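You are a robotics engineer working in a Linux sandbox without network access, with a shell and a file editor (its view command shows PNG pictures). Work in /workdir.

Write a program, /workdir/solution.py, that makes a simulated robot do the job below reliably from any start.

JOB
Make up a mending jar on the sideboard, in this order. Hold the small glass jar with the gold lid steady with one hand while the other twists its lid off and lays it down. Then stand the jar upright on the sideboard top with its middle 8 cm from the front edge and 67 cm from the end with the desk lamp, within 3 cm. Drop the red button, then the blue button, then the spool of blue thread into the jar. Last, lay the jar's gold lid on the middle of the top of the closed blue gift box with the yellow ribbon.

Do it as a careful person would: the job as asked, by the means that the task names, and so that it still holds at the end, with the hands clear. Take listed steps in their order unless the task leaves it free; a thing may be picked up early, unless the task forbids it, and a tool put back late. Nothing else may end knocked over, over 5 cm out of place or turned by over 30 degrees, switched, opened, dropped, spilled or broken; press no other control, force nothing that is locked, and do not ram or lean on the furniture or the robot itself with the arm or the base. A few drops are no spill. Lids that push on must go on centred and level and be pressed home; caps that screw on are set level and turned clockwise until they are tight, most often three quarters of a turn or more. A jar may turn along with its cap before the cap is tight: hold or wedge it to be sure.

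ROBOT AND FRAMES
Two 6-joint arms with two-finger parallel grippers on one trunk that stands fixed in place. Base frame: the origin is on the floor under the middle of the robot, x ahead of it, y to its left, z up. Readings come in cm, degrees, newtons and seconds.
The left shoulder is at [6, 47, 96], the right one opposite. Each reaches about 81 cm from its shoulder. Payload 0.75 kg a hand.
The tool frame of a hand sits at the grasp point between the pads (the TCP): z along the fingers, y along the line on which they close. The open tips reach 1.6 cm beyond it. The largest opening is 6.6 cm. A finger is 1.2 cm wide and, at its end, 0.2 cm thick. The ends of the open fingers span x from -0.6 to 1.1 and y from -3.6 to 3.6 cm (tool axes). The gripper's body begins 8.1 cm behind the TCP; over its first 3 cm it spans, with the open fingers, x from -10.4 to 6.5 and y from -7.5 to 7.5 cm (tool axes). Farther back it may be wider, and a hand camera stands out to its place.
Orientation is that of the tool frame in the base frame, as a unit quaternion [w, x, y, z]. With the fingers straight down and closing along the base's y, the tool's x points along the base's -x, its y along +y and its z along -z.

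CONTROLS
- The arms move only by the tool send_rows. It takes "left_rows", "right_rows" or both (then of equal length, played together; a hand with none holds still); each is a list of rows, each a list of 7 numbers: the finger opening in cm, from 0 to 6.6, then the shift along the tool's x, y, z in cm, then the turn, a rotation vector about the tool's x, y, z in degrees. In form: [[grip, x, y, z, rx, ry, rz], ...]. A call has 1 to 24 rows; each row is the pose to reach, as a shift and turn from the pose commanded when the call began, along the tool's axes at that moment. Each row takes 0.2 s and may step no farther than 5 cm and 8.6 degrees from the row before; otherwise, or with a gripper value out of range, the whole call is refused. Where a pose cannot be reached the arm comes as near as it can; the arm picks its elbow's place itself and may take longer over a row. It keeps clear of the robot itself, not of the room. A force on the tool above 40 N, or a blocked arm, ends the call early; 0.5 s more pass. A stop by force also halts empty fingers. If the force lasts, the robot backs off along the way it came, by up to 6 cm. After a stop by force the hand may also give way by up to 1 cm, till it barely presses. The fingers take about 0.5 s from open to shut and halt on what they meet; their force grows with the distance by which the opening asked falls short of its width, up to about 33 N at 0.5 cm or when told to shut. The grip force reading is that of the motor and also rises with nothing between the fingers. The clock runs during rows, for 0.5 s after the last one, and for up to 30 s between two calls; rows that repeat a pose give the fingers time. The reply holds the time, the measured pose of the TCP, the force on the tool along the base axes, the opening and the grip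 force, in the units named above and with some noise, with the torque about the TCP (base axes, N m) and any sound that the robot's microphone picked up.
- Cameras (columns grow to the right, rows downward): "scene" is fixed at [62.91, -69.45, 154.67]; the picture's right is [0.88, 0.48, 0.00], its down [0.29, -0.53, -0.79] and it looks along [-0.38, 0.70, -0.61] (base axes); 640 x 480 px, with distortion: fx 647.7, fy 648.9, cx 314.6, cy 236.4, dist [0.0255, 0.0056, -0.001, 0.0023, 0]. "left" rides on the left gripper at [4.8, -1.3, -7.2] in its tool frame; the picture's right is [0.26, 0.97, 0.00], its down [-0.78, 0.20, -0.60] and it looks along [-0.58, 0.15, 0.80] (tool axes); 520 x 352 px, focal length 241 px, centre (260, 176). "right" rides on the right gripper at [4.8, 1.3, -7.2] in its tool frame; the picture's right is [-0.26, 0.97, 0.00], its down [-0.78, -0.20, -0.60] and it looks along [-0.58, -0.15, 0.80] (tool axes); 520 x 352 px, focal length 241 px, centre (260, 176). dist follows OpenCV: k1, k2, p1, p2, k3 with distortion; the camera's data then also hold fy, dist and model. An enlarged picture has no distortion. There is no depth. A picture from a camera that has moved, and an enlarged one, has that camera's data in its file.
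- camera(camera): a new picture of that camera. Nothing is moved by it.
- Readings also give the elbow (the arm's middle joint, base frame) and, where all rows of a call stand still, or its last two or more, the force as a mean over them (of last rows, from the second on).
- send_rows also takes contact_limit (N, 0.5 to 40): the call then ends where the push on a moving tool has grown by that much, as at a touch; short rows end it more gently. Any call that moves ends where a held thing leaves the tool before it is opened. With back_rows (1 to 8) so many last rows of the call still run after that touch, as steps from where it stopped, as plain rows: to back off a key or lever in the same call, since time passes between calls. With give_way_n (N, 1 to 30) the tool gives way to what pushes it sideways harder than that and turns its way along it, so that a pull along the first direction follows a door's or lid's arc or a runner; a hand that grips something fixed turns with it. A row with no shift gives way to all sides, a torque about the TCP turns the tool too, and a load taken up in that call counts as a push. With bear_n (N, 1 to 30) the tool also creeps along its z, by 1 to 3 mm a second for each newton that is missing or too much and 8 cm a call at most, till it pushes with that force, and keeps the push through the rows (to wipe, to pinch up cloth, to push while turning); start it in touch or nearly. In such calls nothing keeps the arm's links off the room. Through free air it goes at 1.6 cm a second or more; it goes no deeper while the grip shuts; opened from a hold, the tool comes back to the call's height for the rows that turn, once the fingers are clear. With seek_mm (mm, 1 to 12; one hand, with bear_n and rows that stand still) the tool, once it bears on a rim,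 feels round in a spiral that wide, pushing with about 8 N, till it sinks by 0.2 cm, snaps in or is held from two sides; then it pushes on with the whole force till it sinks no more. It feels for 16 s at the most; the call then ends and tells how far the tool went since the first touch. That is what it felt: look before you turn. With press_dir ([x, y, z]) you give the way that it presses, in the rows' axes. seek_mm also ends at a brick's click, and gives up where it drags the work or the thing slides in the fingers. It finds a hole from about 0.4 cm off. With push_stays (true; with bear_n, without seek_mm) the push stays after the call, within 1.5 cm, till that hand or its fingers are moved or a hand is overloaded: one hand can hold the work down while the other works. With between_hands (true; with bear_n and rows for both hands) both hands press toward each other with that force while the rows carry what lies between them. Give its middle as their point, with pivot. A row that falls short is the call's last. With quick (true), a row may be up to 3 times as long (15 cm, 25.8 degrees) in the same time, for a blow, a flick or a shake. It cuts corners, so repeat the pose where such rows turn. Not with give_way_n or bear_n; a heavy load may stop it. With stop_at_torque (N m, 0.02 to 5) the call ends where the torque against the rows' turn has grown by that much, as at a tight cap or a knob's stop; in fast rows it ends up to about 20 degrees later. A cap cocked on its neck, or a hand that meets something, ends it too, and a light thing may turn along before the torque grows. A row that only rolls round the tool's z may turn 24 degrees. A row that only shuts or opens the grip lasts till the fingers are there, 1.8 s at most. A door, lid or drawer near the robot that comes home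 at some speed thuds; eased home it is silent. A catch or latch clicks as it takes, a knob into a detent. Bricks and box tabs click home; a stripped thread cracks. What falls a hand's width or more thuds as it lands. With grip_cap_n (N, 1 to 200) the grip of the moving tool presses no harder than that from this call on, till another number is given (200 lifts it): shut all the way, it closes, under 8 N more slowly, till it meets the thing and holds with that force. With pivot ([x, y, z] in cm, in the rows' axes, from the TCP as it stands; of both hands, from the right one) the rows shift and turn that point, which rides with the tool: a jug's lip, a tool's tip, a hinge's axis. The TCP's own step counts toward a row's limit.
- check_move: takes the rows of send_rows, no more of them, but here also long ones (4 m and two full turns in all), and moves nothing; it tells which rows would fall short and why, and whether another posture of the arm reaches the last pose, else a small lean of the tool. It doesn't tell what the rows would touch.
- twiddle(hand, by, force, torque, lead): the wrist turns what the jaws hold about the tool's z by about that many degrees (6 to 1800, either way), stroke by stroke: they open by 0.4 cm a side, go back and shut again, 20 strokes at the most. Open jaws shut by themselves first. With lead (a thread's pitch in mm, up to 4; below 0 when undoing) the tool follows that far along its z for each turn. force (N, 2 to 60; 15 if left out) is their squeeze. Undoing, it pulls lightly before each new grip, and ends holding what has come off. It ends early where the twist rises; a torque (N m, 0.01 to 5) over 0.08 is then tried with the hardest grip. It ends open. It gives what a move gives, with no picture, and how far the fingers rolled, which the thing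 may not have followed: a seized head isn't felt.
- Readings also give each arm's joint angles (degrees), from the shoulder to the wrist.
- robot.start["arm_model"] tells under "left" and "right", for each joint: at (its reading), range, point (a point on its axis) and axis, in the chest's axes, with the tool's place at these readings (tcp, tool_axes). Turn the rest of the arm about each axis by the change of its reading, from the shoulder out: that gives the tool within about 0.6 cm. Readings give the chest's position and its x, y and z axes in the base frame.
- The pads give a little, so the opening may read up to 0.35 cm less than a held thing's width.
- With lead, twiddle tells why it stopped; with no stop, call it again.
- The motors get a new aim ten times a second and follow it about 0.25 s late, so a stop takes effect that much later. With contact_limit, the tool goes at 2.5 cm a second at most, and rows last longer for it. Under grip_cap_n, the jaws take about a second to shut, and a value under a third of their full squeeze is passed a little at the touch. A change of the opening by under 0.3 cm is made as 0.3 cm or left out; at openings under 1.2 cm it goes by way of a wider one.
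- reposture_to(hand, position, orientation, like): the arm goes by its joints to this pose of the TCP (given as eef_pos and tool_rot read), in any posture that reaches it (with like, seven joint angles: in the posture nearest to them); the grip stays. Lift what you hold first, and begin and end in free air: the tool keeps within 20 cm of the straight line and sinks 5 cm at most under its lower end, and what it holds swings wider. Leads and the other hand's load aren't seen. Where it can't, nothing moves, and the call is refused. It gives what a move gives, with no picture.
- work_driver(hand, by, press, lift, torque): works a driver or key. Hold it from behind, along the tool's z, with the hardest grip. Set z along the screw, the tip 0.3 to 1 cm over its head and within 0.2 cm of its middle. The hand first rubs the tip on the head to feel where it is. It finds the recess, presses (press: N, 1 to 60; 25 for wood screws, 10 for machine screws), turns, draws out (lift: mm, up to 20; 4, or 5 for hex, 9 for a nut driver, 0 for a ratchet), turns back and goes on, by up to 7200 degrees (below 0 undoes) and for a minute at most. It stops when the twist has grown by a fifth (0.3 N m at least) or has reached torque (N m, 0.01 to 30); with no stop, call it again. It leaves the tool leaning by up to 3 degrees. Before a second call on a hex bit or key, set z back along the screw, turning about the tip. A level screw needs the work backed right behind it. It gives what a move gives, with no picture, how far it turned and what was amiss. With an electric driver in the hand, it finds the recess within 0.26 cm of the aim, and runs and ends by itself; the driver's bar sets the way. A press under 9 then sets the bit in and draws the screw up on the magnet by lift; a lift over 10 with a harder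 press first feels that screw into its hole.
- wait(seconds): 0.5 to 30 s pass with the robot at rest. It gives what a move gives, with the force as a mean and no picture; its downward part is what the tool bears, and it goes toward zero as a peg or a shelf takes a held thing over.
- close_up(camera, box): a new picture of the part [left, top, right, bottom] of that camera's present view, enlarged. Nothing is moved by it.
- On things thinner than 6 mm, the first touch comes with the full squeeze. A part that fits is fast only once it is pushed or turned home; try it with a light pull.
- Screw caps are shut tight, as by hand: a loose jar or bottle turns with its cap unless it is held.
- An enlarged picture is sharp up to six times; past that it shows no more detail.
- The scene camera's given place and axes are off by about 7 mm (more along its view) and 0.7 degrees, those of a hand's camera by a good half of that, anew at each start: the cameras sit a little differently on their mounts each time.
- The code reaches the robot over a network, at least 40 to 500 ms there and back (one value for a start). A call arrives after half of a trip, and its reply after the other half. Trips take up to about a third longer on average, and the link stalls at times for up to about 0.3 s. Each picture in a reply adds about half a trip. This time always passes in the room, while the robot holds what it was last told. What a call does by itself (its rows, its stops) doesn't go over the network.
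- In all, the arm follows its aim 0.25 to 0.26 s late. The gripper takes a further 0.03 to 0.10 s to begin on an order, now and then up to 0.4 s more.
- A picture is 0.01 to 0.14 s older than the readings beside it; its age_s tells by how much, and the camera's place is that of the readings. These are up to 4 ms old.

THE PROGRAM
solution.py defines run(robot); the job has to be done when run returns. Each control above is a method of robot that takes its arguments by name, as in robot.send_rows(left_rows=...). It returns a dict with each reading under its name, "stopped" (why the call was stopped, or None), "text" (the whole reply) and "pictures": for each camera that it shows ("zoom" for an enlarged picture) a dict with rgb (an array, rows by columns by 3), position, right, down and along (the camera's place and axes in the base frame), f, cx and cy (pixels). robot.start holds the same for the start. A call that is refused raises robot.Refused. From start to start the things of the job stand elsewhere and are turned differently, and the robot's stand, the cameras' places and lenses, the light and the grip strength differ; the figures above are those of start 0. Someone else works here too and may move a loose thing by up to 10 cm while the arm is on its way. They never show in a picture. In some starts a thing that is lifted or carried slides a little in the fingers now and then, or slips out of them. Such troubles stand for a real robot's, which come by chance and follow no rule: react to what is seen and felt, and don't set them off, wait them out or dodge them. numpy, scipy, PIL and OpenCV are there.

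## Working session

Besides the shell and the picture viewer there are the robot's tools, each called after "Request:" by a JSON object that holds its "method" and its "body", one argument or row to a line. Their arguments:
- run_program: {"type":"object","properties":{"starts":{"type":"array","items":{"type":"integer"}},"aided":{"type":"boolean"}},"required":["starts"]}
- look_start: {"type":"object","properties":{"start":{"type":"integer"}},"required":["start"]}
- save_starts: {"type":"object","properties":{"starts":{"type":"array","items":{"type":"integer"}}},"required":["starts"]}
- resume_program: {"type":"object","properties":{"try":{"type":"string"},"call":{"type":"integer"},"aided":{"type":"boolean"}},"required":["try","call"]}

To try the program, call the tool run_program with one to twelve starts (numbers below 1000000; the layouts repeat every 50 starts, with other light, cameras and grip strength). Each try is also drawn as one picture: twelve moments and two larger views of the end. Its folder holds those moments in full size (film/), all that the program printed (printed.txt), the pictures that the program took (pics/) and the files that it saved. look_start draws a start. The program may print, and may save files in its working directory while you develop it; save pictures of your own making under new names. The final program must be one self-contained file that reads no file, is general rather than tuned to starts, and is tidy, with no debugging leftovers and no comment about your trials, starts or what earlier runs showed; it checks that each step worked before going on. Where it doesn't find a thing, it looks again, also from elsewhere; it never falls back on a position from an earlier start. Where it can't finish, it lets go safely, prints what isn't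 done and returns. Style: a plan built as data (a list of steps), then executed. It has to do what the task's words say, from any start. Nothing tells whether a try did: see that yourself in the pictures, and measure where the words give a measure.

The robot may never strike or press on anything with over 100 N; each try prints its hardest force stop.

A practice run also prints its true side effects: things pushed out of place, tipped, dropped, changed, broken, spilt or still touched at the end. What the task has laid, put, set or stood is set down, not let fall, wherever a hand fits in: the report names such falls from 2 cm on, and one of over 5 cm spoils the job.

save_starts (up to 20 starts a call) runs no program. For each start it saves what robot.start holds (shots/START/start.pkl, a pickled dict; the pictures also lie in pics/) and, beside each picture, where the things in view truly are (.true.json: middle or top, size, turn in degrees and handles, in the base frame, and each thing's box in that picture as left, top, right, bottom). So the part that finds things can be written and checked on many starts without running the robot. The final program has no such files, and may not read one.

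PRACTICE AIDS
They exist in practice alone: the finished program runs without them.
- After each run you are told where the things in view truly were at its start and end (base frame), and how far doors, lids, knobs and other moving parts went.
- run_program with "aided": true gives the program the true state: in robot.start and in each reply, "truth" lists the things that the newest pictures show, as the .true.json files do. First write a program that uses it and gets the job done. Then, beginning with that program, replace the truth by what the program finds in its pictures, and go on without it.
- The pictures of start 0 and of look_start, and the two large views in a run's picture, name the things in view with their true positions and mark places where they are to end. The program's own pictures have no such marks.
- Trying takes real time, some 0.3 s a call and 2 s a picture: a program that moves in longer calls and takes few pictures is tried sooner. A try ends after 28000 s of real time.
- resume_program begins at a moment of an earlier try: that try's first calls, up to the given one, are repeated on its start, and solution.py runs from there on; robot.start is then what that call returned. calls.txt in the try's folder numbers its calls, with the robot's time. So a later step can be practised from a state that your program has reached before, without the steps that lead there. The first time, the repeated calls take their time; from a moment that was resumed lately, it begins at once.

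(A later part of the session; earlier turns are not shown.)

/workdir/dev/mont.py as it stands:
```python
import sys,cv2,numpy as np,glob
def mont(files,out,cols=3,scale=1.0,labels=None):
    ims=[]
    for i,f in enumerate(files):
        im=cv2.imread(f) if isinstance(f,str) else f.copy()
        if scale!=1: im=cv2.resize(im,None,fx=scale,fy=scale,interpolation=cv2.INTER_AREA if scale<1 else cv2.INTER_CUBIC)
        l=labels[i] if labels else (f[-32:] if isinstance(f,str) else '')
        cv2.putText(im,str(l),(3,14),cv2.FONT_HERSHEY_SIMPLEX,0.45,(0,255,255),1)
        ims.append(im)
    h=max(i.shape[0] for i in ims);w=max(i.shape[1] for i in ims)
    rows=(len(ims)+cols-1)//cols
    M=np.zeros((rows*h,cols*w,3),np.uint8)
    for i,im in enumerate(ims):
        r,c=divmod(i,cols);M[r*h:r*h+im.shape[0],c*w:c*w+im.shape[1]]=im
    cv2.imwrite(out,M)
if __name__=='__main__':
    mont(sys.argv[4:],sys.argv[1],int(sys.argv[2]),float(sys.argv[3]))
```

Request:
{"method": "run_program", "body": {
  "starts": [709,714,764,748,702,707,716,719,725,728,733,744]
}}

```text
start 709: the program ran to its end; ended at 473 s after 304 calls; force stops 0; side effects: none; picture: runs/069_start709/film.png
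truly, at the start (base frame, cm): small honey jar middle [40.0, 18.0, 95.5], turned -90.0 degrees; sideboard top top [44.8, 1.0, 80.0], turned -90.0 degrees; coat button middle [52.1, 8.9, 80.2], turned -44.0 degrees; jar small top [40.0, 18.0, 92.7], turned -90.0 degrees; coat button middle [36.5, -14.4, 80.2], turned 42.0 degrees; thread spool middle [40.3, -6.8, 82.1], turned -127.0 degrees; small honey jar lid middle [40.0, 18.0, 98.2], turned -90.0 degrees; gift box lid middle [40.0, 18.0, 89.7], turned -90.0 degrees; one pound fifty till key middle [36.0, -47.0, 93.4], slid to -0.0 (shut 0.0, open 0.4); fifty pence till key middle [36.0, -41.4, 93.4], slid to -0.0 (shut 0.0, open 0.4); clear till key middle [36.0, -52.6, 93.4], slid to -0.0 (shut 0.0, open 0.4); twenty pence till key middle [36.0, -35.8, 93.4], slid to -0.0 (shut 0.0, open 0.4); cash till key middle [36.0, -58.2, 93.4], slid to -0.0 (shut 0.0, open 0.4); shop till middle [43.0, -47.0, 90.2], turned -90.0 degrees; till drawer middle [37.6, -47.0, 83.2], slid to 0.0 (shut 0.0, open 15.0); gift box middle [40.0, 18.0, 84.8], turned -90.0 degrees
truly, at the end (base frame, cm): small honey jar middle [31.8, 3.9, 83.2], turned -92.0 degrees; sideboard top top [44.8, 1.0, 80.0], turned -90.0 degrees; coat button middle [31.9, 3.9, 80.6], turned -54.0 degrees; jar small top [31.8, 3.9, 80.4], turned -92.0 degrees; coat button middle [32.3, 3.3, 81.1], turned 63.0 degrees; thread spool middle [32.1, 3.6, 83.5], turned -138.0 degrees; small honey jar lid middle [40.1, 17.9, 92.9], turned 76.0 degrees; gift box lid middle [40.1, 17.9, 89.7], turned -90.0 degrees; twenty pence till key middle [36.0, -35.8, 93.4], slid to -0.0 (shut 0.0, open 0.4); fifty pence till key middle [36.0, -41.4, 93.4], slid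 to -0.0 (shut 0.0, open 0.4); one pound fifty till key middle [36.0, -47.0, 93.4], slid to -0.0 (shut 0.0, open 0.4); clear till key middle [36.0, -52.6, 93.4], slid to -0.0 (shut 0.0, open 0.4); coin middle [29.0, -23.0, 80.1], turned -90.0 degrees; cash till key middle [36.0, -58.2, 93.4], slid to -0.0 (shut 0.0, open 0.4); coin middle [31.0, -19.0, 80.1], turned -90.0 degrees; till drawer middle [37.6, -47.0, 83.2], slid to 0.0 (shut 0.0, open 15.0)
truly, parts that move: one pound fifty till key slides from 0 (shut) to 4 (open) mm: -0 at the start, -0 to -0 on the way, -0 at the end; fifty pence till key slides from 0 (shut) to 4 (open) mm: -0 at the start, -0 to -0 on the way, -0 at the end; clear till key slides from 0 (shut) to 4 (open) mm: -0 at the start, -0 to -0 on the way, -0 at the end; twenty pence till key slides from 0 (shut) to 4 (open) mm: -0 at the start, -0 to -0 on the way, -0 at the end; cash till key slides from 0 (shut) to 4 (open) mm: -0 at the start, -0 to -0 on the way, -0 at the end; till drawer slides from 0 (shut) to 150 (open) mm: 0 at the start, 0 to 0 on the way, 0 at the end; desk lamp switch slides from 0 (shut) to 2 (open) mm: -0 at the start, -0 to -0 on the way, -0 at the end; cash box lid turns from 0 (shut) to 105 (open) degrees: -0 at the start, -0 to -0 on the way, -0 at the end

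start 714: the program ran to its end; ended at 506 s after 324 calls; force stops 0; side effects: none; picture: runs/069_start714/film.png
truly, at the start (base frame, cm): small honey jar middle [45.0, 13.0, 95.5], turned -90.0 degrees; sideboard top top [49.8, -4.0, 80.0], turned -90.0 degrees; coat button middle [55.0, 8.8, 80.2], turned -142.0 degrees; jar small top [45.0, 13.0, 92.7], turned -90.0 degrees; coat button middle [31.7, -14.2, 80.2], turned 97.0 degrees; thread spool middle [36.0, -8.1, 82.1], turned 66.0 degrees; small honey jar lid middle [45.0, 13.0, 98.2], turned -90.0 degrees; gift box lid middle [45.0, 13.0, 89.7], turned -90.0 degrees; fifty pence till key middle [41.0, -46.4, 93.4], slid to -0.0 (shut 0.0, open 0.4); one pound fifty till key middle [41.0, -52.0, 93.4], slid to -0.0 (shut 0.0, open 0.4); twenty pence till key middle [41.0, -40.8, 93.4], slid to -0.0 (shut 0.0, open 0.4); clear till key middle [41.0, -57.6, 93.4], slid to -0.0 (shut 0.0, open 0.4); cash till key middle [41.0, -63.2, 93.4], slid to -0.0 (shut 0.0, open 0.4); shop till middle [48.0, -52.0, 90.2], turned -90.0 degrees; till drawer middle [42.6, -52.0, 83.2], slid to 0.0 (shut 0.0, open 15.0); gift box middle [45.0, 13.0, 84.8], turned -90.0 degrees
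truly, at the end (base frame, cm): small honey jar middle [37.0, -1.2, 83.2], turned -49.0 degrees; sideboard top top [49.8, -4.0, 80.0], turned -90.0 degrees; coat button middle [36.9, -1.4, 80.6], turned -132.0 degrees; jar small top [37.0, -1.2, 80.4], turned -49.0 degrees; coat button middle [36.8, -1.9, 81.1], turned 97.0 degrees; thread spool middle [36.8, -1.4, 83.5], turned 67.0 degrees; small honey jar lid middle [45.0, 12.7, 92.9], turned 81.0 degrees; gift box lid middle [45.1, 12.9, 89.7], turned -90.0 degrees; twenty pence till key middle [41.0, -40.8, 93.4], slid to -0.0 (shut 0.0, open 0.4); fifty pence till key middle [41.0, -46.4, 93.4], slid to -0.0 (shut 0.0, open 0.4); one pound fifty till key middle [41.0, -52.0, 93.4], slid to -0.0 (shut 0.0, open 0.4); coin middle [34.0, -28.0, 80.1], turned -90.0 degrees; coin middle [36.0, -24.0, 80.1], turned -90.0 degrees; coin middle [34.0, -20.0, 80.1], turned -90.0 degrees; coin middle [36.0, -16.0, 80.1], turned -90.0 degrees
truly, parts that move: fifty pence till key slides from 0 (shut) to 4 (open) mm: -0 at the start, -0 to -0 on the way, -0 at the end; one pound fifty till key slides from 0 (shut) to 4 (open) mm: -0 at the start, -0 to -0 on the way, -0 at the end; twenty pence till key slides from 0 (shut) to 4 (open) mm: -0 at the start, -0 to -0 on the way, -0 at the end; clear till key slides from 0 (shut) to 4 (open) mm: -0 at the start, -0 to -0 on the way, -0 at the end; cash till key slides from 0 (shut) to 4 (open) mm: -0 at the start, -0 to -0 on the way, -0 at the end; till drawer slides from 0 (shut) to 150 (open) mm: 0 at the start, 0 to 0 on the way, 0 at the end; desk lamp switch slides from 0 (shut) to 2 (open) mm: -0 at the start, -0 to -0 on the way, -0 at the end; cash box key turns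 from 0 (shut) to 90 (open) degrees: 0 at the start, 0 to 0 on the way, 0 at the end

start 764: the program ran to its end; ended at 581 s after 354 calls; force stops 0; side effects: none; picture: runs/069_start764/film.png
truly, at the start (base frame, cm): small honey jar middle [45.0, 13.0, 95.5], turned -90.0 degrees; coat button middle [55.0, 8.8, 80.2], turned -142.0 degrees; jar small top [45.0, 13.0, 92.7], turned -90.0 degrees; coat button middle [31.7, -14.2, 80.2], turned 97.0 degrees; thread spool middle [36.0, -8.1, 82.1], turned 66.0 degrees; small honey jar lid middle [45.0, 13.0, 98.2], turned -90.0 degrees; gift box lid middle [45.0, 13.0, 89.7], turned -90.0 degrees; fifty pence till key middle [41.0, -46.4, 93.4], slid to -0.0 (shut 0.0, open 0.4); one pound fifty till key middle [41.0, -52.0, 93.4], slid to -0.0 (shut 0.0, open 0.4); twenty pence till key middle [41.0, -40.8, 93.4], slid to -0.0 (shut 0.0, open 0.4); clear till key middle [41.0, -57.6, 93.4], slid to -0.0 (shut 0.0, open 0.4); cash till key middle [41.0, -63.2, 93.4], slid to -0.0 (shut 0.0, open 0.4); shop till middle [48.0, -52.0, 90.2], turned -90.0 degrees; till drawer middle [42.6, -52.0, 83.2], slid to 0.0 (shut 0.0, open 15.0); gift box middle [45.0, 13.0, 84.8], turned -90.0 degrees; coin middle [34.0, -28.0, 80.1], turned -90.0 degrees
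truly, at the end (base frame, cm): small honey jar middle [37.1, -1.3, 83.2], turned -109.0 degrees; sideboard top top [49.8, -4.0, 80.0], turned -90.0 degrees; coat button middle [37.1, -1.5, 80.6], turned -31.0 degrees; jar small top [37.1, -1.3, 80.4], turned -109.0 degrees; coat button middle [37.3, -0.9, 81.1], turned 93.0 degrees; thread spool middle [37.4, -0.8, 83.5], turned 65.0 degrees; small honey jar lid middle [45.0, 12.4, 92.9], turned 9.0 degrees; gift box lid middle [44.9, 13.0, 89.7], turned -90.0 degrees; twenty pence till key middle [41.0, -40.8, 93.4], slid to -0.0 (shut 0.0, open 0.4); fifty pence till key middle [41.0, -46.4, 93.4], slid to -0.0 (shut 0.0, open 0.4); one pound fifty till key middle [41.0, -52.0, 93.4], slid to -0.0 (shut 0.0, open 0.4); coin middle [34.0, -28.0, 80.1], turned -90.0 degrees; coin middle [36.0, -24.0, 80.1], turned -90.0 degrees; coin middle [34.0, -20.0, 80.1], turned -90.0 degrees; clear till key middle [41.0, -57.6, 93.4], slid to -0.0 (shut 0.0, open 0.4); coin middle [36.0, -16.0, 80.1], turned -90.0 degrees
truly, parts that move: fifty pence till key slides from 0 (shut) to 4 (open) mm: -0 at the start, -0 to -0 on the way, -0 at the end; one pound fifty till key slides from 0 (shut) to 4 (open) mm: -0 at the start, -0 to -0 on the way, -0 at the end; twenty pence till key slides from 0 (shut) to 4 (open) mm: -0 at the start, -0 to -0 on the way, -0 at the end; clear till key slides from 0 (shut) to 4 (open) mm: -0 at the start, -0 to -0 on the way, -0 at the end; cash till key slides from 0 (shut) to 4 (open) mm: -0 at the start, -0 to -0 on the way, -0 at the end; till drawer slides from 0 (shut) to 150 (open) mm: 0 at the start, 0 to 0 on the way, 0 at the end; desk lamp switch slides from 0 (shut) to 2 (open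) mm: -0 at the start, -0 to -0 on the way, -0 at the end; cash box key turns from 0 (shut) to 90 (open) degrees: 0 at the start, 0 to 0 on the way, 0 at the end

start 748: the simulator could not run this start; take another

start 702: the program ran to its end; ended at 367 s after 255 calls; force stops 0; side effects: none; picture: runs/069_start702/film.png
truly, at the start (base frame, cm): small honey jar middle [40.0, 13.0, 95.5], turned -90.0 degrees; sideboard top top [44.8, -4.0, 80.0], turned -90.0 degrees; coat button middle [41.3, -13.3, 80.2], turned 105.0 degrees; jar small top [40.0, 13.0, 92.7], turned -90.0 degrees; coat button middle [39.8, -5.1, 80.2], turned 133.0 degrees; thread spool middle [29.9, -11.4, 82.1], turned 140.0 degrees; small honey jar lid middle [40.0, 13.0, 98.2], turned -90.0 degrees; gift box lid middle [40.0, 13.0, 89.7], turned -90.0 degrees; gift box middle [40.0, 13.0, 84.8], turned -90.0 degrees; cash box key middle [43.9, -13.1, 83.6], turned to 0.0 degrees (shut 0.0, open 90.0); coin middle [31.0, -16.0, 80.1], turned -90.0 degrees; coin middle [29.0, -20.0, 80.1], turned -90.0 degrees; cash box lid middle [52.7, -13.0, 87.6], turned to -0.0 degrees (shut 0.0, open 105.0); twenty pence till key middle [36.0, -40.8, 93.4], slid to -0.0 (shut 0.0, open 0.4); coin middle [31.0, -24.0, 80.1], turned -90.0 degrees; coin middle [29.0, -28.0, 80.1], turned -90.0 degrees
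truly, at the end (base frame, cm): small honey jar middle [32.2, -1.2, 83.2], turned -110.0 degrees; sideboard top top [44.8, -4.0, 80.0], turned -90.0 degrees; coat button middle [32.2, -1.2, 80.6], turned 144.0 degrees; jar small top [32.2, -1.2, 80.4], turned -110.0 degrees; coat button middle [32.3, -1.2, 81.1], turned 142.0 degrees; thread spool middle [31.9, -1.4, 83.5], turned 140.0 degrees; small honey jar lid middle [40.1, 13.3, 92.9], turned -120.0 degrees; gift box lid middle [40.1, 13.1, 89.7], turned -90.0 degrees; twenty pence till key middle [36.0, -40.8, 93.4], slid to -0.0 (shut 0.0, open 0.4); fifty pence till key middle [36.0, -46.4, 93.4], slid to -0.0 (shut 0.0, open 0.4); one pound fifty till key middle [36.0, -52.0, 93.4], slid to -0.0 (shut 0.0, open 0.4); coin middle [29.0, -28.0, 80.1], turned -90.0 degrees; clear till key middle [36.0, -57.6, 93.4], slid to -0.0 (shut 0.0, open 0.4); coin middle [31.0, -24.0, 80.1], turned -90.0 degrees; coin middle [29.0, -20.0, 80.1], turned -90.0 degrees; coin middle [31.0, -16.0, 80.1], turned -90.0 degrees
truly, parts that move: cash box key turns from 0 (shut) to 90 (open) degrees: 0 at the start, 0 to 0 on the way, 0 at the end; cash box lid turns from 0 (shut) to 105 (open) degrees: -0 at the start, -0 to -0 on the way, -0 at the end; twenty pence till key slides from 0 (shut) to 4 (open) mm: -0 at the start, -0 to -0 on the way, -0 at the end; fifty pence till key slides from 0 (shut) to 4 (open) mm: -0 at the start, -0 to -0 on the way, -0 at the end; one pound fifty till key slides from 0 (shut) to 4 (open) mm: -0 at the start, -0 to -0 on the way, -0 at the end; clear till key slides from 0 (shut) to 4 (open) mm: -0 at the start, -0 to -0 on the way, -0 at the end; top sideboard drawer slides from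 0 (shut) to 308 (open) mm: 0 at the start, 0 to 0 on the way, 0 at the end; till drawer slides from 0 (shut) to 150 (open) mm: 0 at the start, 0 to 0 on the way, 0 at the end

start 707: the program ran to its end; ended at 498 s after 298 calls; force stops 0; side effects: none; picture: runs/069_start707/film.png
truly, at the start (base frame, cm): small honey jar middle [45.0, 8.0, 95.5], turned -90.0 degrees; sideboard top top [49.8, -9.0, 80.0], turned -90.0 degrees; coat button middle [42.1, -16.7, 80.2], turned -170.0 degrees; jar small top [45.0, 8.0, 92.7], turned -90.0 degrees; coat button middle [43.4, -5.4, 80.2], turned 123.0 degrees; thread spool middle [39.5, -21.8, 82.1], turned -18.0 degrees; small honey jar lid middle [45.0, 8.0, 98.2], turned -90.0 degrees; gift box lid middle [45.0, 8.0, 89.7], turned -90.0 degrees; coin middle [36.0, -21.0, 80.1], turned -90.0 degrees; coin middle [34.0, -25.0, 80.1], turned -90.0 degrees; gift box middle [45.0, 8.0, 84.8], turned -90.0 degrees; cash box key middle [48.9, -18.1, 83.6], turned to 0.0 degrees (shut 0.0, open 90.0); coin middle [36.0, -29.0, 80.1], turned -90.0 degrees; twenty pence till key middle [41.0, -45.8, 93.4], slid to -0.0 (shut 0.0, open 0.4); coin middle [34.0, -33.0, 80.1], turned -90.0 degrees; cash box lid middle [57.8, -18.0, 87.6], turned to -0.0 degrees (shut 0.0, open 105.0)
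truly, at the end (base frame, cm): small honey jar middle [37.2, -6.1, 83.2], turned -120.0 degrees; sideboard top top [49.8, -9.0, 80.0], turned -90.0 degrees; coat button middle [37.1, -6.2, 80.6], turned -160.0 degrees; jar small top [37.2, -6.1, 80.4], turned -120.0 degrees; coat button middle [37.3, -6.0, 81.1], turned 113.0 degrees; thread spool middle [37.4, -5.7, 83.5], turned -14.0 degrees; small honey jar lid middle [44.8, 8.2, 92.9], turned -101.0 degrees; gift box lid middle [45.0, 7.9, 89.7], turned -90.0 degrees; twenty pence till key middle [41.0, -45.8, 93.4], slid to -0.0 (shut 0.0, open 0.4); fifty pence till key middle [41.0, -51.4, 93.4], slid to -0.0 (shut 0.0, open 0.4); coin middle [34.0, -33.0, 80.1], turned -90.0 degrees; coin middle [34.0, -25.0, 80.1], turned -90.0 degrees; coin middle [36.0, -29.0, 80.1], turned -90.0 degrees; coin middle [36.0, -21.0, 80.1], turned -90.0 degrees
truly, parts that move: cash box key turns from 0 (shut) to 90 (open) degrees: 0 at the start, 0 to 0 on the way, 0 at the end; twenty pence till key slides from 0 (shut) to 4 (open) mm: -0 at the start, -0 to -0 on the way, -0 at the end; cash box lid turns from 0 (shut) to 105 (open) degrees: -0 at the start, -0 to -0 on the way, -0 at the end; fifty pence till key slides from 0 (shut) to 4 (open) mm: -0 at the start, -0 to -0 on the way, -0 at the end; one pound fifty till key slides from 0 (shut) to 4 (open) mm: -0 at the start, -0 to -0 on the way, -0 at the end; clear till key slides from 0 (shut) to 4 (open) mm: -0 at the start, -0 to -0 on the way, -0 at the end; desk lamp switch slides from 0 (shut) to 2 (open) mm: -0 at the start, -0 to -0 on the way, -0 at the end; top sideboard drawer slides from 0 (shut) to 308 (open) mm: 0 at the start, 0 to 0 on the way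, 0 at the end

start 716: the program ran to its end; ended at 741 s after 397 calls; force stops 0; side effects: none; picture: runs/069_start716/film.png
truly, at the start (base frame, cm): small honey jar middle [45.0, 18.0, 95.5], turned -90.0 degrees; sideboard top top [49.8, 1.0, 80.0], turned -90.0 degrees; coat button middle [43.9, 7.2, 80.2], turned -96.0 degrees; jar small top [45.0, 18.0, 92.7], turned -90.0 degrees; coat button middle [41.9, -12.7, 80.2], turned 46.0 degrees; thread spool middle [38.1, -4.6, 82.1], turned 45.0 degrees; small honey jar lid middle [45.0, 18.0, 98.2], turned -90.0 degrees; gift box lid middle [45.0, 18.0, 89.7], turned -90.0 degrees; one pound fifty till key middle [41.0, -47.0, 93.4], slid to -0.0 (shut 0.0, open 0.4); clear till key middle [41.0, -52.6, 93.4], slid to -0.0 (shut 0.0, open 0.4); fifty pence till key middle [41.0, -41.4, 93.4], slid to -0.0 (shut 0.0, open 0.4); cash till key middle [41.0, -58.2, 93.4], slid to -0.0 (shut 0.0, open 0.4); twenty pence till key middle [41.0, -35.8, 93.4], slid to -0.0 (shut 0.0, open 0.4); shop till middle [48.0, -47.0, 90.2], turned -90.0 degrees; till drawer middle [42.6, -47.0, 83.2], slid to 0.0 (shut 0.0, open 15.0); gift box middle [45.0, 18.0, 84.8], turned -90.0 degrees
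truly, at the end (base frame, cm): small honey jar middle [37.1, 3.6, 83.2], turned -101.0 degrees; sideboard top top [49.8, 1.0, 80.0], turned -90.0 degrees; coat button middle [37.1, 3.1, 80.6], turned -127.0 degrees; jar small top [37.1, 3.6, 80.4], turned -101.0 degrees; coat button middle [37.1, 4.5, 81.1], turned 68.0 degrees; thread spool middle [36.8, 3.4, 83.5], turned 51.0 degrees; small honey jar lid middle [45.3, 17.7, 92.9], turned 79.0 degrees; gift box lid middle [45.1, 18.0, 89.7], turned -90.0 degrees; twenty pence till key middle [41.0, -35.8, 93.4], slid to -0.0 (shut 0.0, open 0.4); fifty pence till key middle [41.0, -41.4, 93.4], slid to -0.0 (shut 0.0, open 0.4); one pound fifty till key middle [41.0, -47.0, 93.4], slid to -0.0 (shut 0.0, open 0.4); clear till key middle [41.0, -52.6, 93.4], slid to -0.0 (shut 0.0, open 0.4); coin middle [34.0, -23.0, 80.1], turned -90.0 degrees; coin middle [36.0, -19.0, 80.1], turned -90.0 degrees; coin middle [34.0, -15.0, 80.1], turned -90.0 degrees; till drawer middle [42.6, -47.0, 83.2], slid to 0.0 (shut 0.0, open 15.0)
truly, parts that move: one pound fifty till key slides from 0 (shut) to 4 (open) mm: -0 at the start, -0 to -0 on the way, -0 at the end; clear till key slides from 0 (shut) to 4 (open) mm: -0 at the start, -0 to -0 on the way, -0 at the end; fifty pence till key slides from 0 (shut) to 4 (open) mm: -0 at the start, -0 to -0 on the way, -0 at the end; cash till key slides from 0 (shut) to 4 (open) mm: -0 at the start, -0 to -0 on the way, -0 at the end; twenty pence till key slides from 0 (shut) to 4 (open) mm: -0 at the start, -0 to -0 on the way, -0 at the end; till drawer slides from 0 (shut) to 150 (open) mm: 0 at the start, 0 to 0 on the way, 0 at the end; desk lamp switch slides from 0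 (shut) to 2 (open) mm: -0 at the start, -0 to -0 on the way, -0 at the end; cash box key turns from 0 (shut) to 90 (open) degrees: 0 at the start, 0 to 0 on the way, 0 at the end
drop the red button into the jar: the red button has slipped out of the fingers
drop the red button into the jar: the right hand was stopped on its way

start 719: the program ran to its end; ended at 511 s after 335 calls; force stops 0; side effects: none; picture: runs/069_start719/film.png
truly, at the start (base frame, cm): small honey jar middle [50.0, 13.0, 95.5], turned -90.0 degrees; sideboard top top [54.8, -4.0, 80.0], turned -90.0 degrees; coat button middle [46.9, -12.3, 80.2], turned 89.0 degrees; jar small top [50.0, 13.0, 92.7], turned -90.0 degrees; coat button middle [49.5, -0.1, 80.2], turned 13.0 degrees; thread spool middle [35.4, 0.7, 82.1], turned 30.0 degrees; small honey jar lid middle [50.0, 13.0, 98.2], turned -90.0 degrees; gift box lid middle [50.0, 13.0, 89.7], turned -90.0 degrees; fifty pence till key middle [46.0, -46.4, 93.4], slid to -0.0 (shut 0.0, open 0.4); one pound fifty till key middle [46.0, -52.0, 93.4], slid to -0.0 (shut 0.0, open 0.4); twenty pence till key middle [46.0, -40.8, 93.4], slid to -0.0 (shut 0.0, open 0.4); clear till key middle [46.0, -57.6, 93.4], slid to -0.0 (shut 0.0, open 0.4); cash till key middle [46.0, -63.2, 93.4], slid to -0.0 (shut 0.0, open 0.4); shop till middle [53.0, -52.0, 90.2], turned -90.0 degrees; till drawer middle [47.6, -52.0, 83.2], slid to 0.0 (shut 0.0, open 15.0); coin middle [39.0, -28.0, 80.1], turned -90.0 degrees
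truly, at the end (base frame, cm): small honey jar middle [42.1, -1.7, 83.2], turned -143.0 degrees; sideboard top top [54.8, -4.0, 80.0], turned -90.0 degrees; coat button middle [42.2, -1.6, 80.6], turned 98.0 degrees; jar small top [42.1, -1.7, 80.4], turned -143.0 degrees; coat button middle [42.1, -2.0, 81.1], turned 23.0 degrees; thread spool middle [42.0, -1.6, 83.5], turned 30.0 degrees; small honey jar lid middle [50.0, 12.8, 92.9], turned 156.0 degrees; gift box lid middle [50.0, 13.0, 89.7], turned -90.0 degrees; twenty pence till key middle [46.0, -40.8, 93.4], slid to -0.0 (shut 0.0, open 0.4); fifty pence till key middle [46.0, -46.4, 93.4], slid to -0.0 (shut 0.0, open 0.4); one pound fifty till key middle [46.0, -52.0, 93.4], slid to -0.0 (shut 0.0, open 0.4); coin middle [39.0, -28.0, 80.1], turned -90.0 degrees; coin middle [39.0, -20.0, 80.1], turned -90.0 degrees; coin middle [41.0, -24.0, 80.1], turned -90.0 degrees
truly, parts that move: fifty pence till key slides from 0 (shut) to 4 (open) mm: -0 at the start, -0 to -0 on the way, -0 at the end; one pound fifty till key slides from 0 (shut) to 4 (open) mm: -0 at the start, -0 to -0 on the way, -0 at the end; twenty pence till key slides from 0 (shut) to 4 (open) mm: -0 at the start, -0 to -0 on the way, -0 at the end; clear till key slides from 0 (shut) to 4 (open) mm: -0 at the start, -0 to -0 on the way, -0 at the end; cash till key slides from 0 (shut) to 4 (open) mm: -0 at the start, -0 to -0 on the way, -0 at the end; till drawer slides from 0 (shut) to 150 (open) mm: 0 at the start, 0 to 0 on the way, 0 at the end; desk lamp switch slides from 0 (shut) to 2 (open) mm: -0 at the start, -0 to -0 on the way, -0 at the end; cash box key turns from 0 (shut) to 90 (open) degrees: 0 at the start,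 0 to 0 on the way, 0 at the end

start 725: the program ran to its end; ended at 468 s after 324 calls; force stops 0; side effects: none; picture: runs/069_start725/film.png
truly, at the start (base frame, cm): small honey jar middle [50.0, 13.0, 95.5], turned -90.0 degrees; sideboard top top [54.8, -4.0, 80.0], turned -90.0 degrees; coat button middle [48.6, 1.8, 80.2], turned 87.0 degrees; jar small top [50.0, 13.0, 92.7], turned -90.0 degrees; coat button middle [49.7, -3.4, 80.2], turned 51.0 degrees; thread spool middle [40.9, -10.8, 82.1], turned 18.0 degrees; small honey jar lid middle [50.0, 13.0, 98.2], turned -90.0 degrees; gift box lid middle [50.0, 13.0, 89.7], turned -90.0 degrees; fifty pence till key middle [46.0, -46.4, 93.4], slid to -0.0 (shut 0.0, open 0.4); one pound fifty till key middle [46.0, -52.0, 93.4], slid to -0.0 (shut 0.0, open 0.4); twenty pence till key middle [46.0, -40.8, 93.4], slid to -0.0 (shut 0.0, open 0.4); clear till key middle [46.0, -57.6, 93.4], slid to -0.0 (shut 0.0, open 0.4); cash till key middle [46.0, -63.2, 93.4], slid to -0.0 (shut 0.0, open 0.4); shop till middle [53.0, -52.0, 90.2], turned -90.0 degrees; till drawer middle [47.6, -52.0, 83.2], slid to 0.0 (shut 0.0, open 15.0); coin middle [39.0, -28.0, 80.1], turned -90.0 degrees
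truly, at the end (base frame, cm): small honey jar middle [42.1, -1.7, 83.2], turned -51.0 degrees; sideboard top top [54.8, -4.0, 80.0], turned -90.0 degrees; coat button middle [42.4, -1.7, 80.6], turned 68.0 degrees; jar small top [42.1, -1.7, 80.4], turned -51.0 degrees; coat button middle [42.2, -1.3, 81.1], turned 79.0 degrees; thread spool middle [42.6, -1.6, 83.5], turned 15.0 degrees; small honey jar lid middle [50.1, 12.8, 92.9], turned 87.0 degrees; gift box lid middle [50.1, 12.9, 89.7], turned -90.0 degrees; twenty pence till key middle [46.0, -40.8, 93.4], slid to -0.0 (shut 0.0, open 0.4); fifty pence till key middle [46.0, -46.4, 93.4], slid to -0.0 (shut 0.0, open 0.4); one pound fifty till key middle [46.0, -52.0, 93.4], slid to -0.0 (shut 0.0, open 0.4); coin middle [39.0, -28.0, 80.1], turned -90.0 degrees; coin middle [39.0, -20.0, 80.1], turned -90.0 degrees; coin middle [41.0, -24.0, 80.1], turned -90.0 degrees
truly, parts that move: fifty pence till key slides from 0 (shut) to 4 (open) mm: -0 at the start, -0 to -0 on the way, -0 at the end; one pound fifty till key slides from 0 (shut) to 4 (open) mm: -0 at the start, -0 to -0 on the way, -0 at the end; twenty pence till key slides from 0 (shut) to 4 (open) mm: -0 at the start, -0 to -0 on the way, -0 at the end; clear till key slides from 0 (shut) to 4 (open) mm: -0 at the start, -0 to -0 on the way, -0 at the end; cash till key slides from 0 (shut) to 4 (open) mm: -0 at the start, -0 to -0 on the way, -0 at the end; till drawer slides from 0 (shut) to 150 (open) mm: 0 at the start, 0 to 0 on the way, 0 at the end; desk lamp switch slides from 0 (shut) to 2 (open) mm: -0 at the start, -0 to -0 on the way, -0 at the end; cash box key turns from 0 (shut) to 90 (open) degrees: 0 at the start, 0 to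 0 on the way, 0 at the end

start 728: the program ran to its end; ended at 471 s after 333 calls; force stops 0; side effects: none; picture: runs/069_start728/film.png
truly, at the start (base frame, cm): small honey jar middle [50.0, 18.0, 95.5], turned -90.0 degrees; coat button middle [38.5, -2.9, 80.2], turned -135.0 degrees; jar small top [50.0, 18.0, 92.7], turned -90.0 degrees; coat button middle [50.7, -8.3, 80.2], turned -98.0 degrees; thread spool middle [45.3, -1.8, 82.1], turned 158.0 degrees; small honey jar lid middle [50.0, 18.0, 98.2], turned -90.0 degrees; gift box lid middle [50.0, 18.0, 89.7], turned -90.0 degrees; one pound fifty till key middle [46.0, -47.0, 93.4], slid to -0.0 (shut 0.0, open 0.4); clear till key middle [46.0, -52.6, 93.4], slid to -0.0 (shut 0.0, open 0.4); fifty pence till key middle [46.0, -41.4, 93.4], slid to -0.0 (shut 0.0, open 0.4); cash till key middle [46.0, -58.2, 93.4], slid to -0.0 (shut 0.0, open 0.4); shop till middle [53.0, -47.0, 90.2], turned -90.0 degrees; till drawer middle [47.6, -47.0, 83.2], slid to 0.0 (shut 0.0, open 15.0); gift box middle [50.0, 18.0, 84.8], turned -90.0 degrees; coin middle [39.0, -23.0, 80.1], turned -90.0 degrees
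truly, at the end (base frame, cm): small honey jar middle [41.5, 4.3, 83.2], turned -80.0 degrees; sideboard top top [54.8, 1.0, 80.0], turned -90.0 degrees; coat button middle [41.7, 4.5, 80.6], turned -135.0 degrees; jar small top [41.5, 4.3, 80.4], turned -80.0 degrees; coat button middle [41.6, 4.6, 81.1], turned -78.0 degrees; thread spool middle [41.5, 4.7, 83.5], turned 165.0 degrees; small honey jar lid middle [50.1, 17.8, 92.9], turned 59.0 degrees; gift box lid middle [50.1, 17.9, 89.7], turned -90.0 degrees; twenty pence till key middle [46.0, -35.8, 93.4], slid to -0.0 (shut 0.0, open 0.4); fifty pence till key middle [46.0, -41.4, 93.4], slid to -0.0 (shut 0.0, open 0.4); one pound fifty till key middle [46.0, -47.0, 93.4], slid to -0.0 (shut 0.0, open 0.4); clear till key middle [46.0, -52.6, 93.4], slid to -0.0 (shut 0.0, open 0.4); coin middle [39.0, -23.0, 80.1], turned -90.0 degrees; coin middle [41.0, -19.0, 80.1], turned -90.0 degrees; cash till key middle [46.0, -58.2, 93.4], slid to -0.0 (shut 0.0, open 0.4); coin middle [39.0, -15.0, 80.1], turned -90.0 degrees
truly, parts that move: one pound fifty till key slides from 0 (shut) to 4 (open) mm: -0 at the start, -0 to -0 on the way, -0 at the end; clear till key slides from 0 (shut) to 4 (open) mm: -0 at the start, -0 to -0 on the way, -0 at the end; fifty pence till key slides from 0 (shut) to 4 (open) mm: -0 at the start, -0 to -0 on the way, -0 at the end; cash till key slides from 0 (shut) to 4 (open) mm: -0 at the start, -0 to -0 on the way, -0 at the end; till drawer slides from 0 (shut) to 150 (open) mm: 0 at the start, 0 to 0 on the way, 0 at the end; twenty pence till key slides from 0 (shut) to 4 (open) mm: -0 at the start, -0 to -0 on the way, -0 at the end; desk lamp switch slides from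 0 (shut) to 2 (open) mm: -0 at the start, -0 to -0 on the way, -0 at the end; cash box key turns from 0 (shut) to 90 (open) degrees: 0 at the start, 0 to 0 on the way, 0 at the end
drop the red button into the jar: the red button has slipped out of the fingers

start 733: the program ran to its end; ended at 546 s after 301 calls; force stops 0; side effects: none; picture: runs/069_start733/film.png
truly, at the start (base frame, cm): small honey jar middle [45.0, 13.0, 95.5], turned -90.0 degrees; sideboard top top [49.8, -4.0, 80.0], turned -90.0 degrees; coat button middle [31.0, -2.0, 80.2], turned 26.0 degrees; jar small top [45.0, 13.0, 92.7], turned -90.0 degrees; coat button middle [30.1, -16.2, 80.2], turned -88.0 degrees; thread spool middle [45.8, -16.3, 82.1], turned -126.0 degrees; small honey jar lid middle [45.0, 13.0, 98.2], turned -90.0 degrees; gift box lid middle [45.0, 13.0, 89.7], turned -90.0 degrees; fifty pence till key middle [41.0, -46.4, 93.4], slid to -0.0 (shut 0.0, open 0.4); one pound fifty till key middle [41.0, -52.0, 93.4], slid to -0.0 (shut 0.0, open 0.4); twenty pence till key middle [41.0, -40.8, 93.4], slid to -0.0 (shut 0.0, open 0.4); clear till key middle [41.0, -57.6, 93.4], slid to -0.0 (shut 0.0, open 0.4); cash till key middle [41.0, -63.2, 93.4], slid to -0.0 (shut 0.0, open 0.4); shop till middle [48.0, -52.0, 90.2], turned -90.0 degrees; till drawer middle [42.6, -52.0, 83.2], slid to 0.0 (shut 0.0, open 15.0); gift box middle [45.0, 13.0, 84.8], turned -90.0 degrees
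truly, at the end (base frame, cm): small honey jar middle [38.1, -1.3, 83.2], turned -61.0 degrees; sideboard top top [49.8, -4.0, 80.0], turned -90.0 degrees; coat button middle [38.3, -1.3, 80.6], turned 37.0 degrees; jar small top [38.1, -1.3, 80.4], turned -61.0 degrees; coat button middle [38.3, -1.2, 81.1], turned -87.0 degrees; thread spool middle [38.6, -1.1, 83.5], turned -84.0 degrees; small honey jar lid middle [45.1, 12.9, 92.9], turned 179.0 degrees; gift box lid middle [45.0, 13.0, 89.7], turned -90.0 degrees; twenty pence till key middle [41.0, -40.8, 93.4], slid to -0.0 (shut 0.0, open 0.4); fifty pence till key middle [41.0, -46.4, 93.4], slid to -0.0 (shut 0.0, open 0.4); one pound fifty till key middle [41.0, -52.0, 93.4], slid to -0.0 (shut 0.0, open 0.4); coin middle [34.0, -28.0, 80.1], turned -90.0 degrees; coin middle [36.0, -24.0, 80.1], turned -90.0 degrees; coin middle [34.0, -20.0, 80.1], turned -90.0 degrees; coin middle [36.0, -16.0, 80.1], turned -90.0 degrees
truly, parts that move: fifty pence till key slides from 0 (shut) to 4 (open) mm: -0 at the start, -0 to -0 on the way, -0 at the end; one pound fifty till key slides from 0 (shut) to 4 (open) mm: -0 at the start, -0 to -0 on the way, -0 at the end; twenty pence till key slides from 0 (shut) to 4 (open) mm: -0 at the start, -0 to -0 on the way, -0 at the end; clear till key slides from 0 (shut) to 4 (open) mm: -0 at the start, -0 to -0 on the way, -0 at the end; cash till key slides from 0 (shut) to 4 (open) mm: -0 at the start, -0 to -0 on the way, -0 at the end; till drawer slides from 0 (shut) to 150 (open) mm: 0 at the start, 0 to 0 on the way, 0 at the end; desk lamp switch slides from 0 (shut) to 2 (open) mm: -0 at the start, -0 to -0 on the way, -0 at the end; cash box key turns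 from 0 (shut) to 90 (open) degrees: 0 at the start, 0 to 0 on the way, 0 at the end

start 744: the program ran to its end; ended at 490 s after 354 calls; force stops 0; side effects: none; picture: runs/069_start744/film.png
truly, at the start (base frame, cm): small honey jar middle [45.0, 13.0, 95.5], turned -90.0 degrees; sideboard top top [49.8, -4.0, 80.0], turned -90.0 degrees; coat button middle [45.4, 2.2, 80.2], turned -27.0 degrees; jar small top [45.0, 13.0, 92.7], turned -90.0 degrees; coat button middle [39.8, -20.2, 80.2], turned 175.0 degrees; thread spool middle [36.2, -7.4, 82.1], turned -53.0 degrees; small honey jar lid middle [45.0, 13.0, 98.2], turned -90.0 degrees; gift box lid middle [45.0, 13.0, 89.7], turned -90.0 degrees; fifty pence till key middle [41.0, -46.4, 93.4], slid to -0.0 (shut 0.0, open 0.4); one pound fifty till key middle [41.0, -52.0, 93.4], slid to -0.0 (shut 0.0, open 0.4); twenty pence till key middle [41.0, -40.8, 93.4], slid to -0.0 (shut 0.0, open 0.4); clear till key middle [41.0, -57.6, 93.4], slid to -0.0 (shut 0.0, open 0.4); cash till key middle [41.0, -63.2, 93.4], slid to -0.0 (shut 0.0, open 0.4); shop till middle [48.0, -52.0, 90.2], turned -90.0 degrees; till drawer middle [42.6, -52.0, 83.2], slid to 0.0 (shut 0.0, open 15.0); gift box middle [45.0, 13.0, 84.8], turned -90.0 degrees
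truly, at the end (base frame, cm): small honey jar middle [37.2, -0.9, 83.2], turned -60.0 degrees; sideboard top top [49.8, -4.0, 80.0], turned -90.0 degrees; coat button middle [37.2, -0.9, 80.6], turned -47.0 degrees; jar small top [37.2, -0.9, 80.4], turned -60.0 degrees; coat button middle [37.6, -0.2, 81.1], turned -174.0 degrees; thread spool middle [37.0, -0.8, 83.5], turned -59.0 degrees; small honey jar lid middle [45.2, 12.7, 92.9], turned 81.0 degrees; gift box lid middle [45.1, 12.9, 89.7], turned -90.0 degrees; twenty pence till key middle [41.0, -40.8, 93.4], slid to -0.0 (shut 0.0, open 0.4); fifty pence till key middle [41.0, -46.4, 93.4], slid to -0.0 (shut 0.0, open 0.4); one pound fifty till key middle [41.0, -52.0, 93.4], slid to -0.0 (shut 0.0, open 0.4); coin middle [34.0, -28.0, 80.1], turned -90.0 degrees; coin middle [36.0, -24.0, 80.1], turned -90.0 degrees; coin middle [34.0, -20.0, 80.1], turned -90.0 degrees; clear till key middle [41.0, -57.6, 93.4], slid to -0.0 (shut 0.0, open 0.4); coin middle [36.0, -16.0, 80.1], turned -90.0 degrees
truly, parts that move: fifty pence till key slides from 0 (shut) to 4 (open) mm: -0 at the start, -0 to -0 on the way, -0 at the end; one pound fifty till key slides from 0 (shut) to 4 (open) mm: -0 at the start, -0 to -0 on the way, -0 at the end; twenty pence till key slides from 0 (shut) to 4 (open) mm: -0 at the start, -0 to -0 on the way, -0 at the end; clear till key slides from 0 (shut) to 4 (open) mm: -0 at the start, -0 to -0 on the way, -0 at the end; cash till key slides from 0 (shut) to 4 (open) mm: -0 at the start, -0 to -0 on the way, -0 at the end; till drawer slides from 0 (shut) to 150 (open) mm: 0 at the start, 0 to 0 on the way, 0 at the end; desk lamp switch slides from 0 (shut) to 2 (open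) mm: -0 at the start, -0 to -0 on the way, -0 at the end; cash box key turns from 0 (shut) to 90 (open) degrees: 0 at the start, 0 to 0 on the way, 0 at the end
drop the blue button into the jar: the blue button has been moved
```

```bash
cd /workdir; ls runs/069_start716/pics | grep png | sed -n '22,200p' | tr '\n' ' '; echo; ls runs/069_start728/pics | grep png | sed -n '22,200p' | tr '\n' ' '; python3 dev/mont.py dev/m.png 6 0.4 $(ls runs/069_start716/pics/*.png | grep -v scene | sed -n '24,59p')
```

```text
092_right.png 095_right.png 103_left.png 104_scene.png 107_left.png 114_left.png 120_left.png 126_right.png 127_scene.png 130_right.png 144_right.png 149_right.png 150_scene.png 159_right.png 163_right.png 166_right.png 167_scene.png 170_right.png 185_right.png 191_right.png 192_scene.png 200_right.png 203_right.png 207_right.png 208_scene.png 212_right.png 228_left.png 231_left.png 236_left.png 239_scene.png 242_right.png 245_right.png 249_right.png 250_scene.png 256_left.png 257_scene.png 261_left.png 273_left.png 277_left.png 287_left.png 293_right.png 294_scene.png 297_right.png 306_right.png 309_right.png 322_right.png 327_left.png 328_scene.png 331_left.png 338_left.png 341_left.png 355_left.png 360_right.png 361_scene.png 365_right.png 375_right.png 378_right.png 379_scene.png 389_right.png 392_right.png 397_left.png 398_scene.png 402_left.png 412_left.png 417_left.png 418_scene.png 429_left.png 432_left.png 434_scene.png 
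081_scene.png 084_right.png 094_right.png 099_right.png 100_scene.png 111_right.png 114_right.png 119_right.png 120_scene.png 123_right.png 133_right.png 137_right.png 138_scene.png 146_right.png 149_right.png 153_right.png 154_scene.png 157_right.png 164_right.png 171_left.png 175_left.png 179_left.png 183_scene.png 186_right.png 189_right.png 194_right.png 195_scene.png 198_right.png 199_scene.png 202_right.png 209_right.png 212_right.png 226_right.png 229_right.png 230_scene.png 233_right.png 240_right.png 243_right.png 255_right.png 258_right.png 259_scene.png 262_right.png 269_right.png 273_right.png 287_right.png 291_right.png 292_scene.png 295_right.png 302_right.png 307_right.png 308_scene.png 320_right.png 323_right.png 330_left.png 331_scene.png 335_left.png 345_left.png 350_left.png 351_scene.png 359_left.png 362_left.png 364_scene.png 
```

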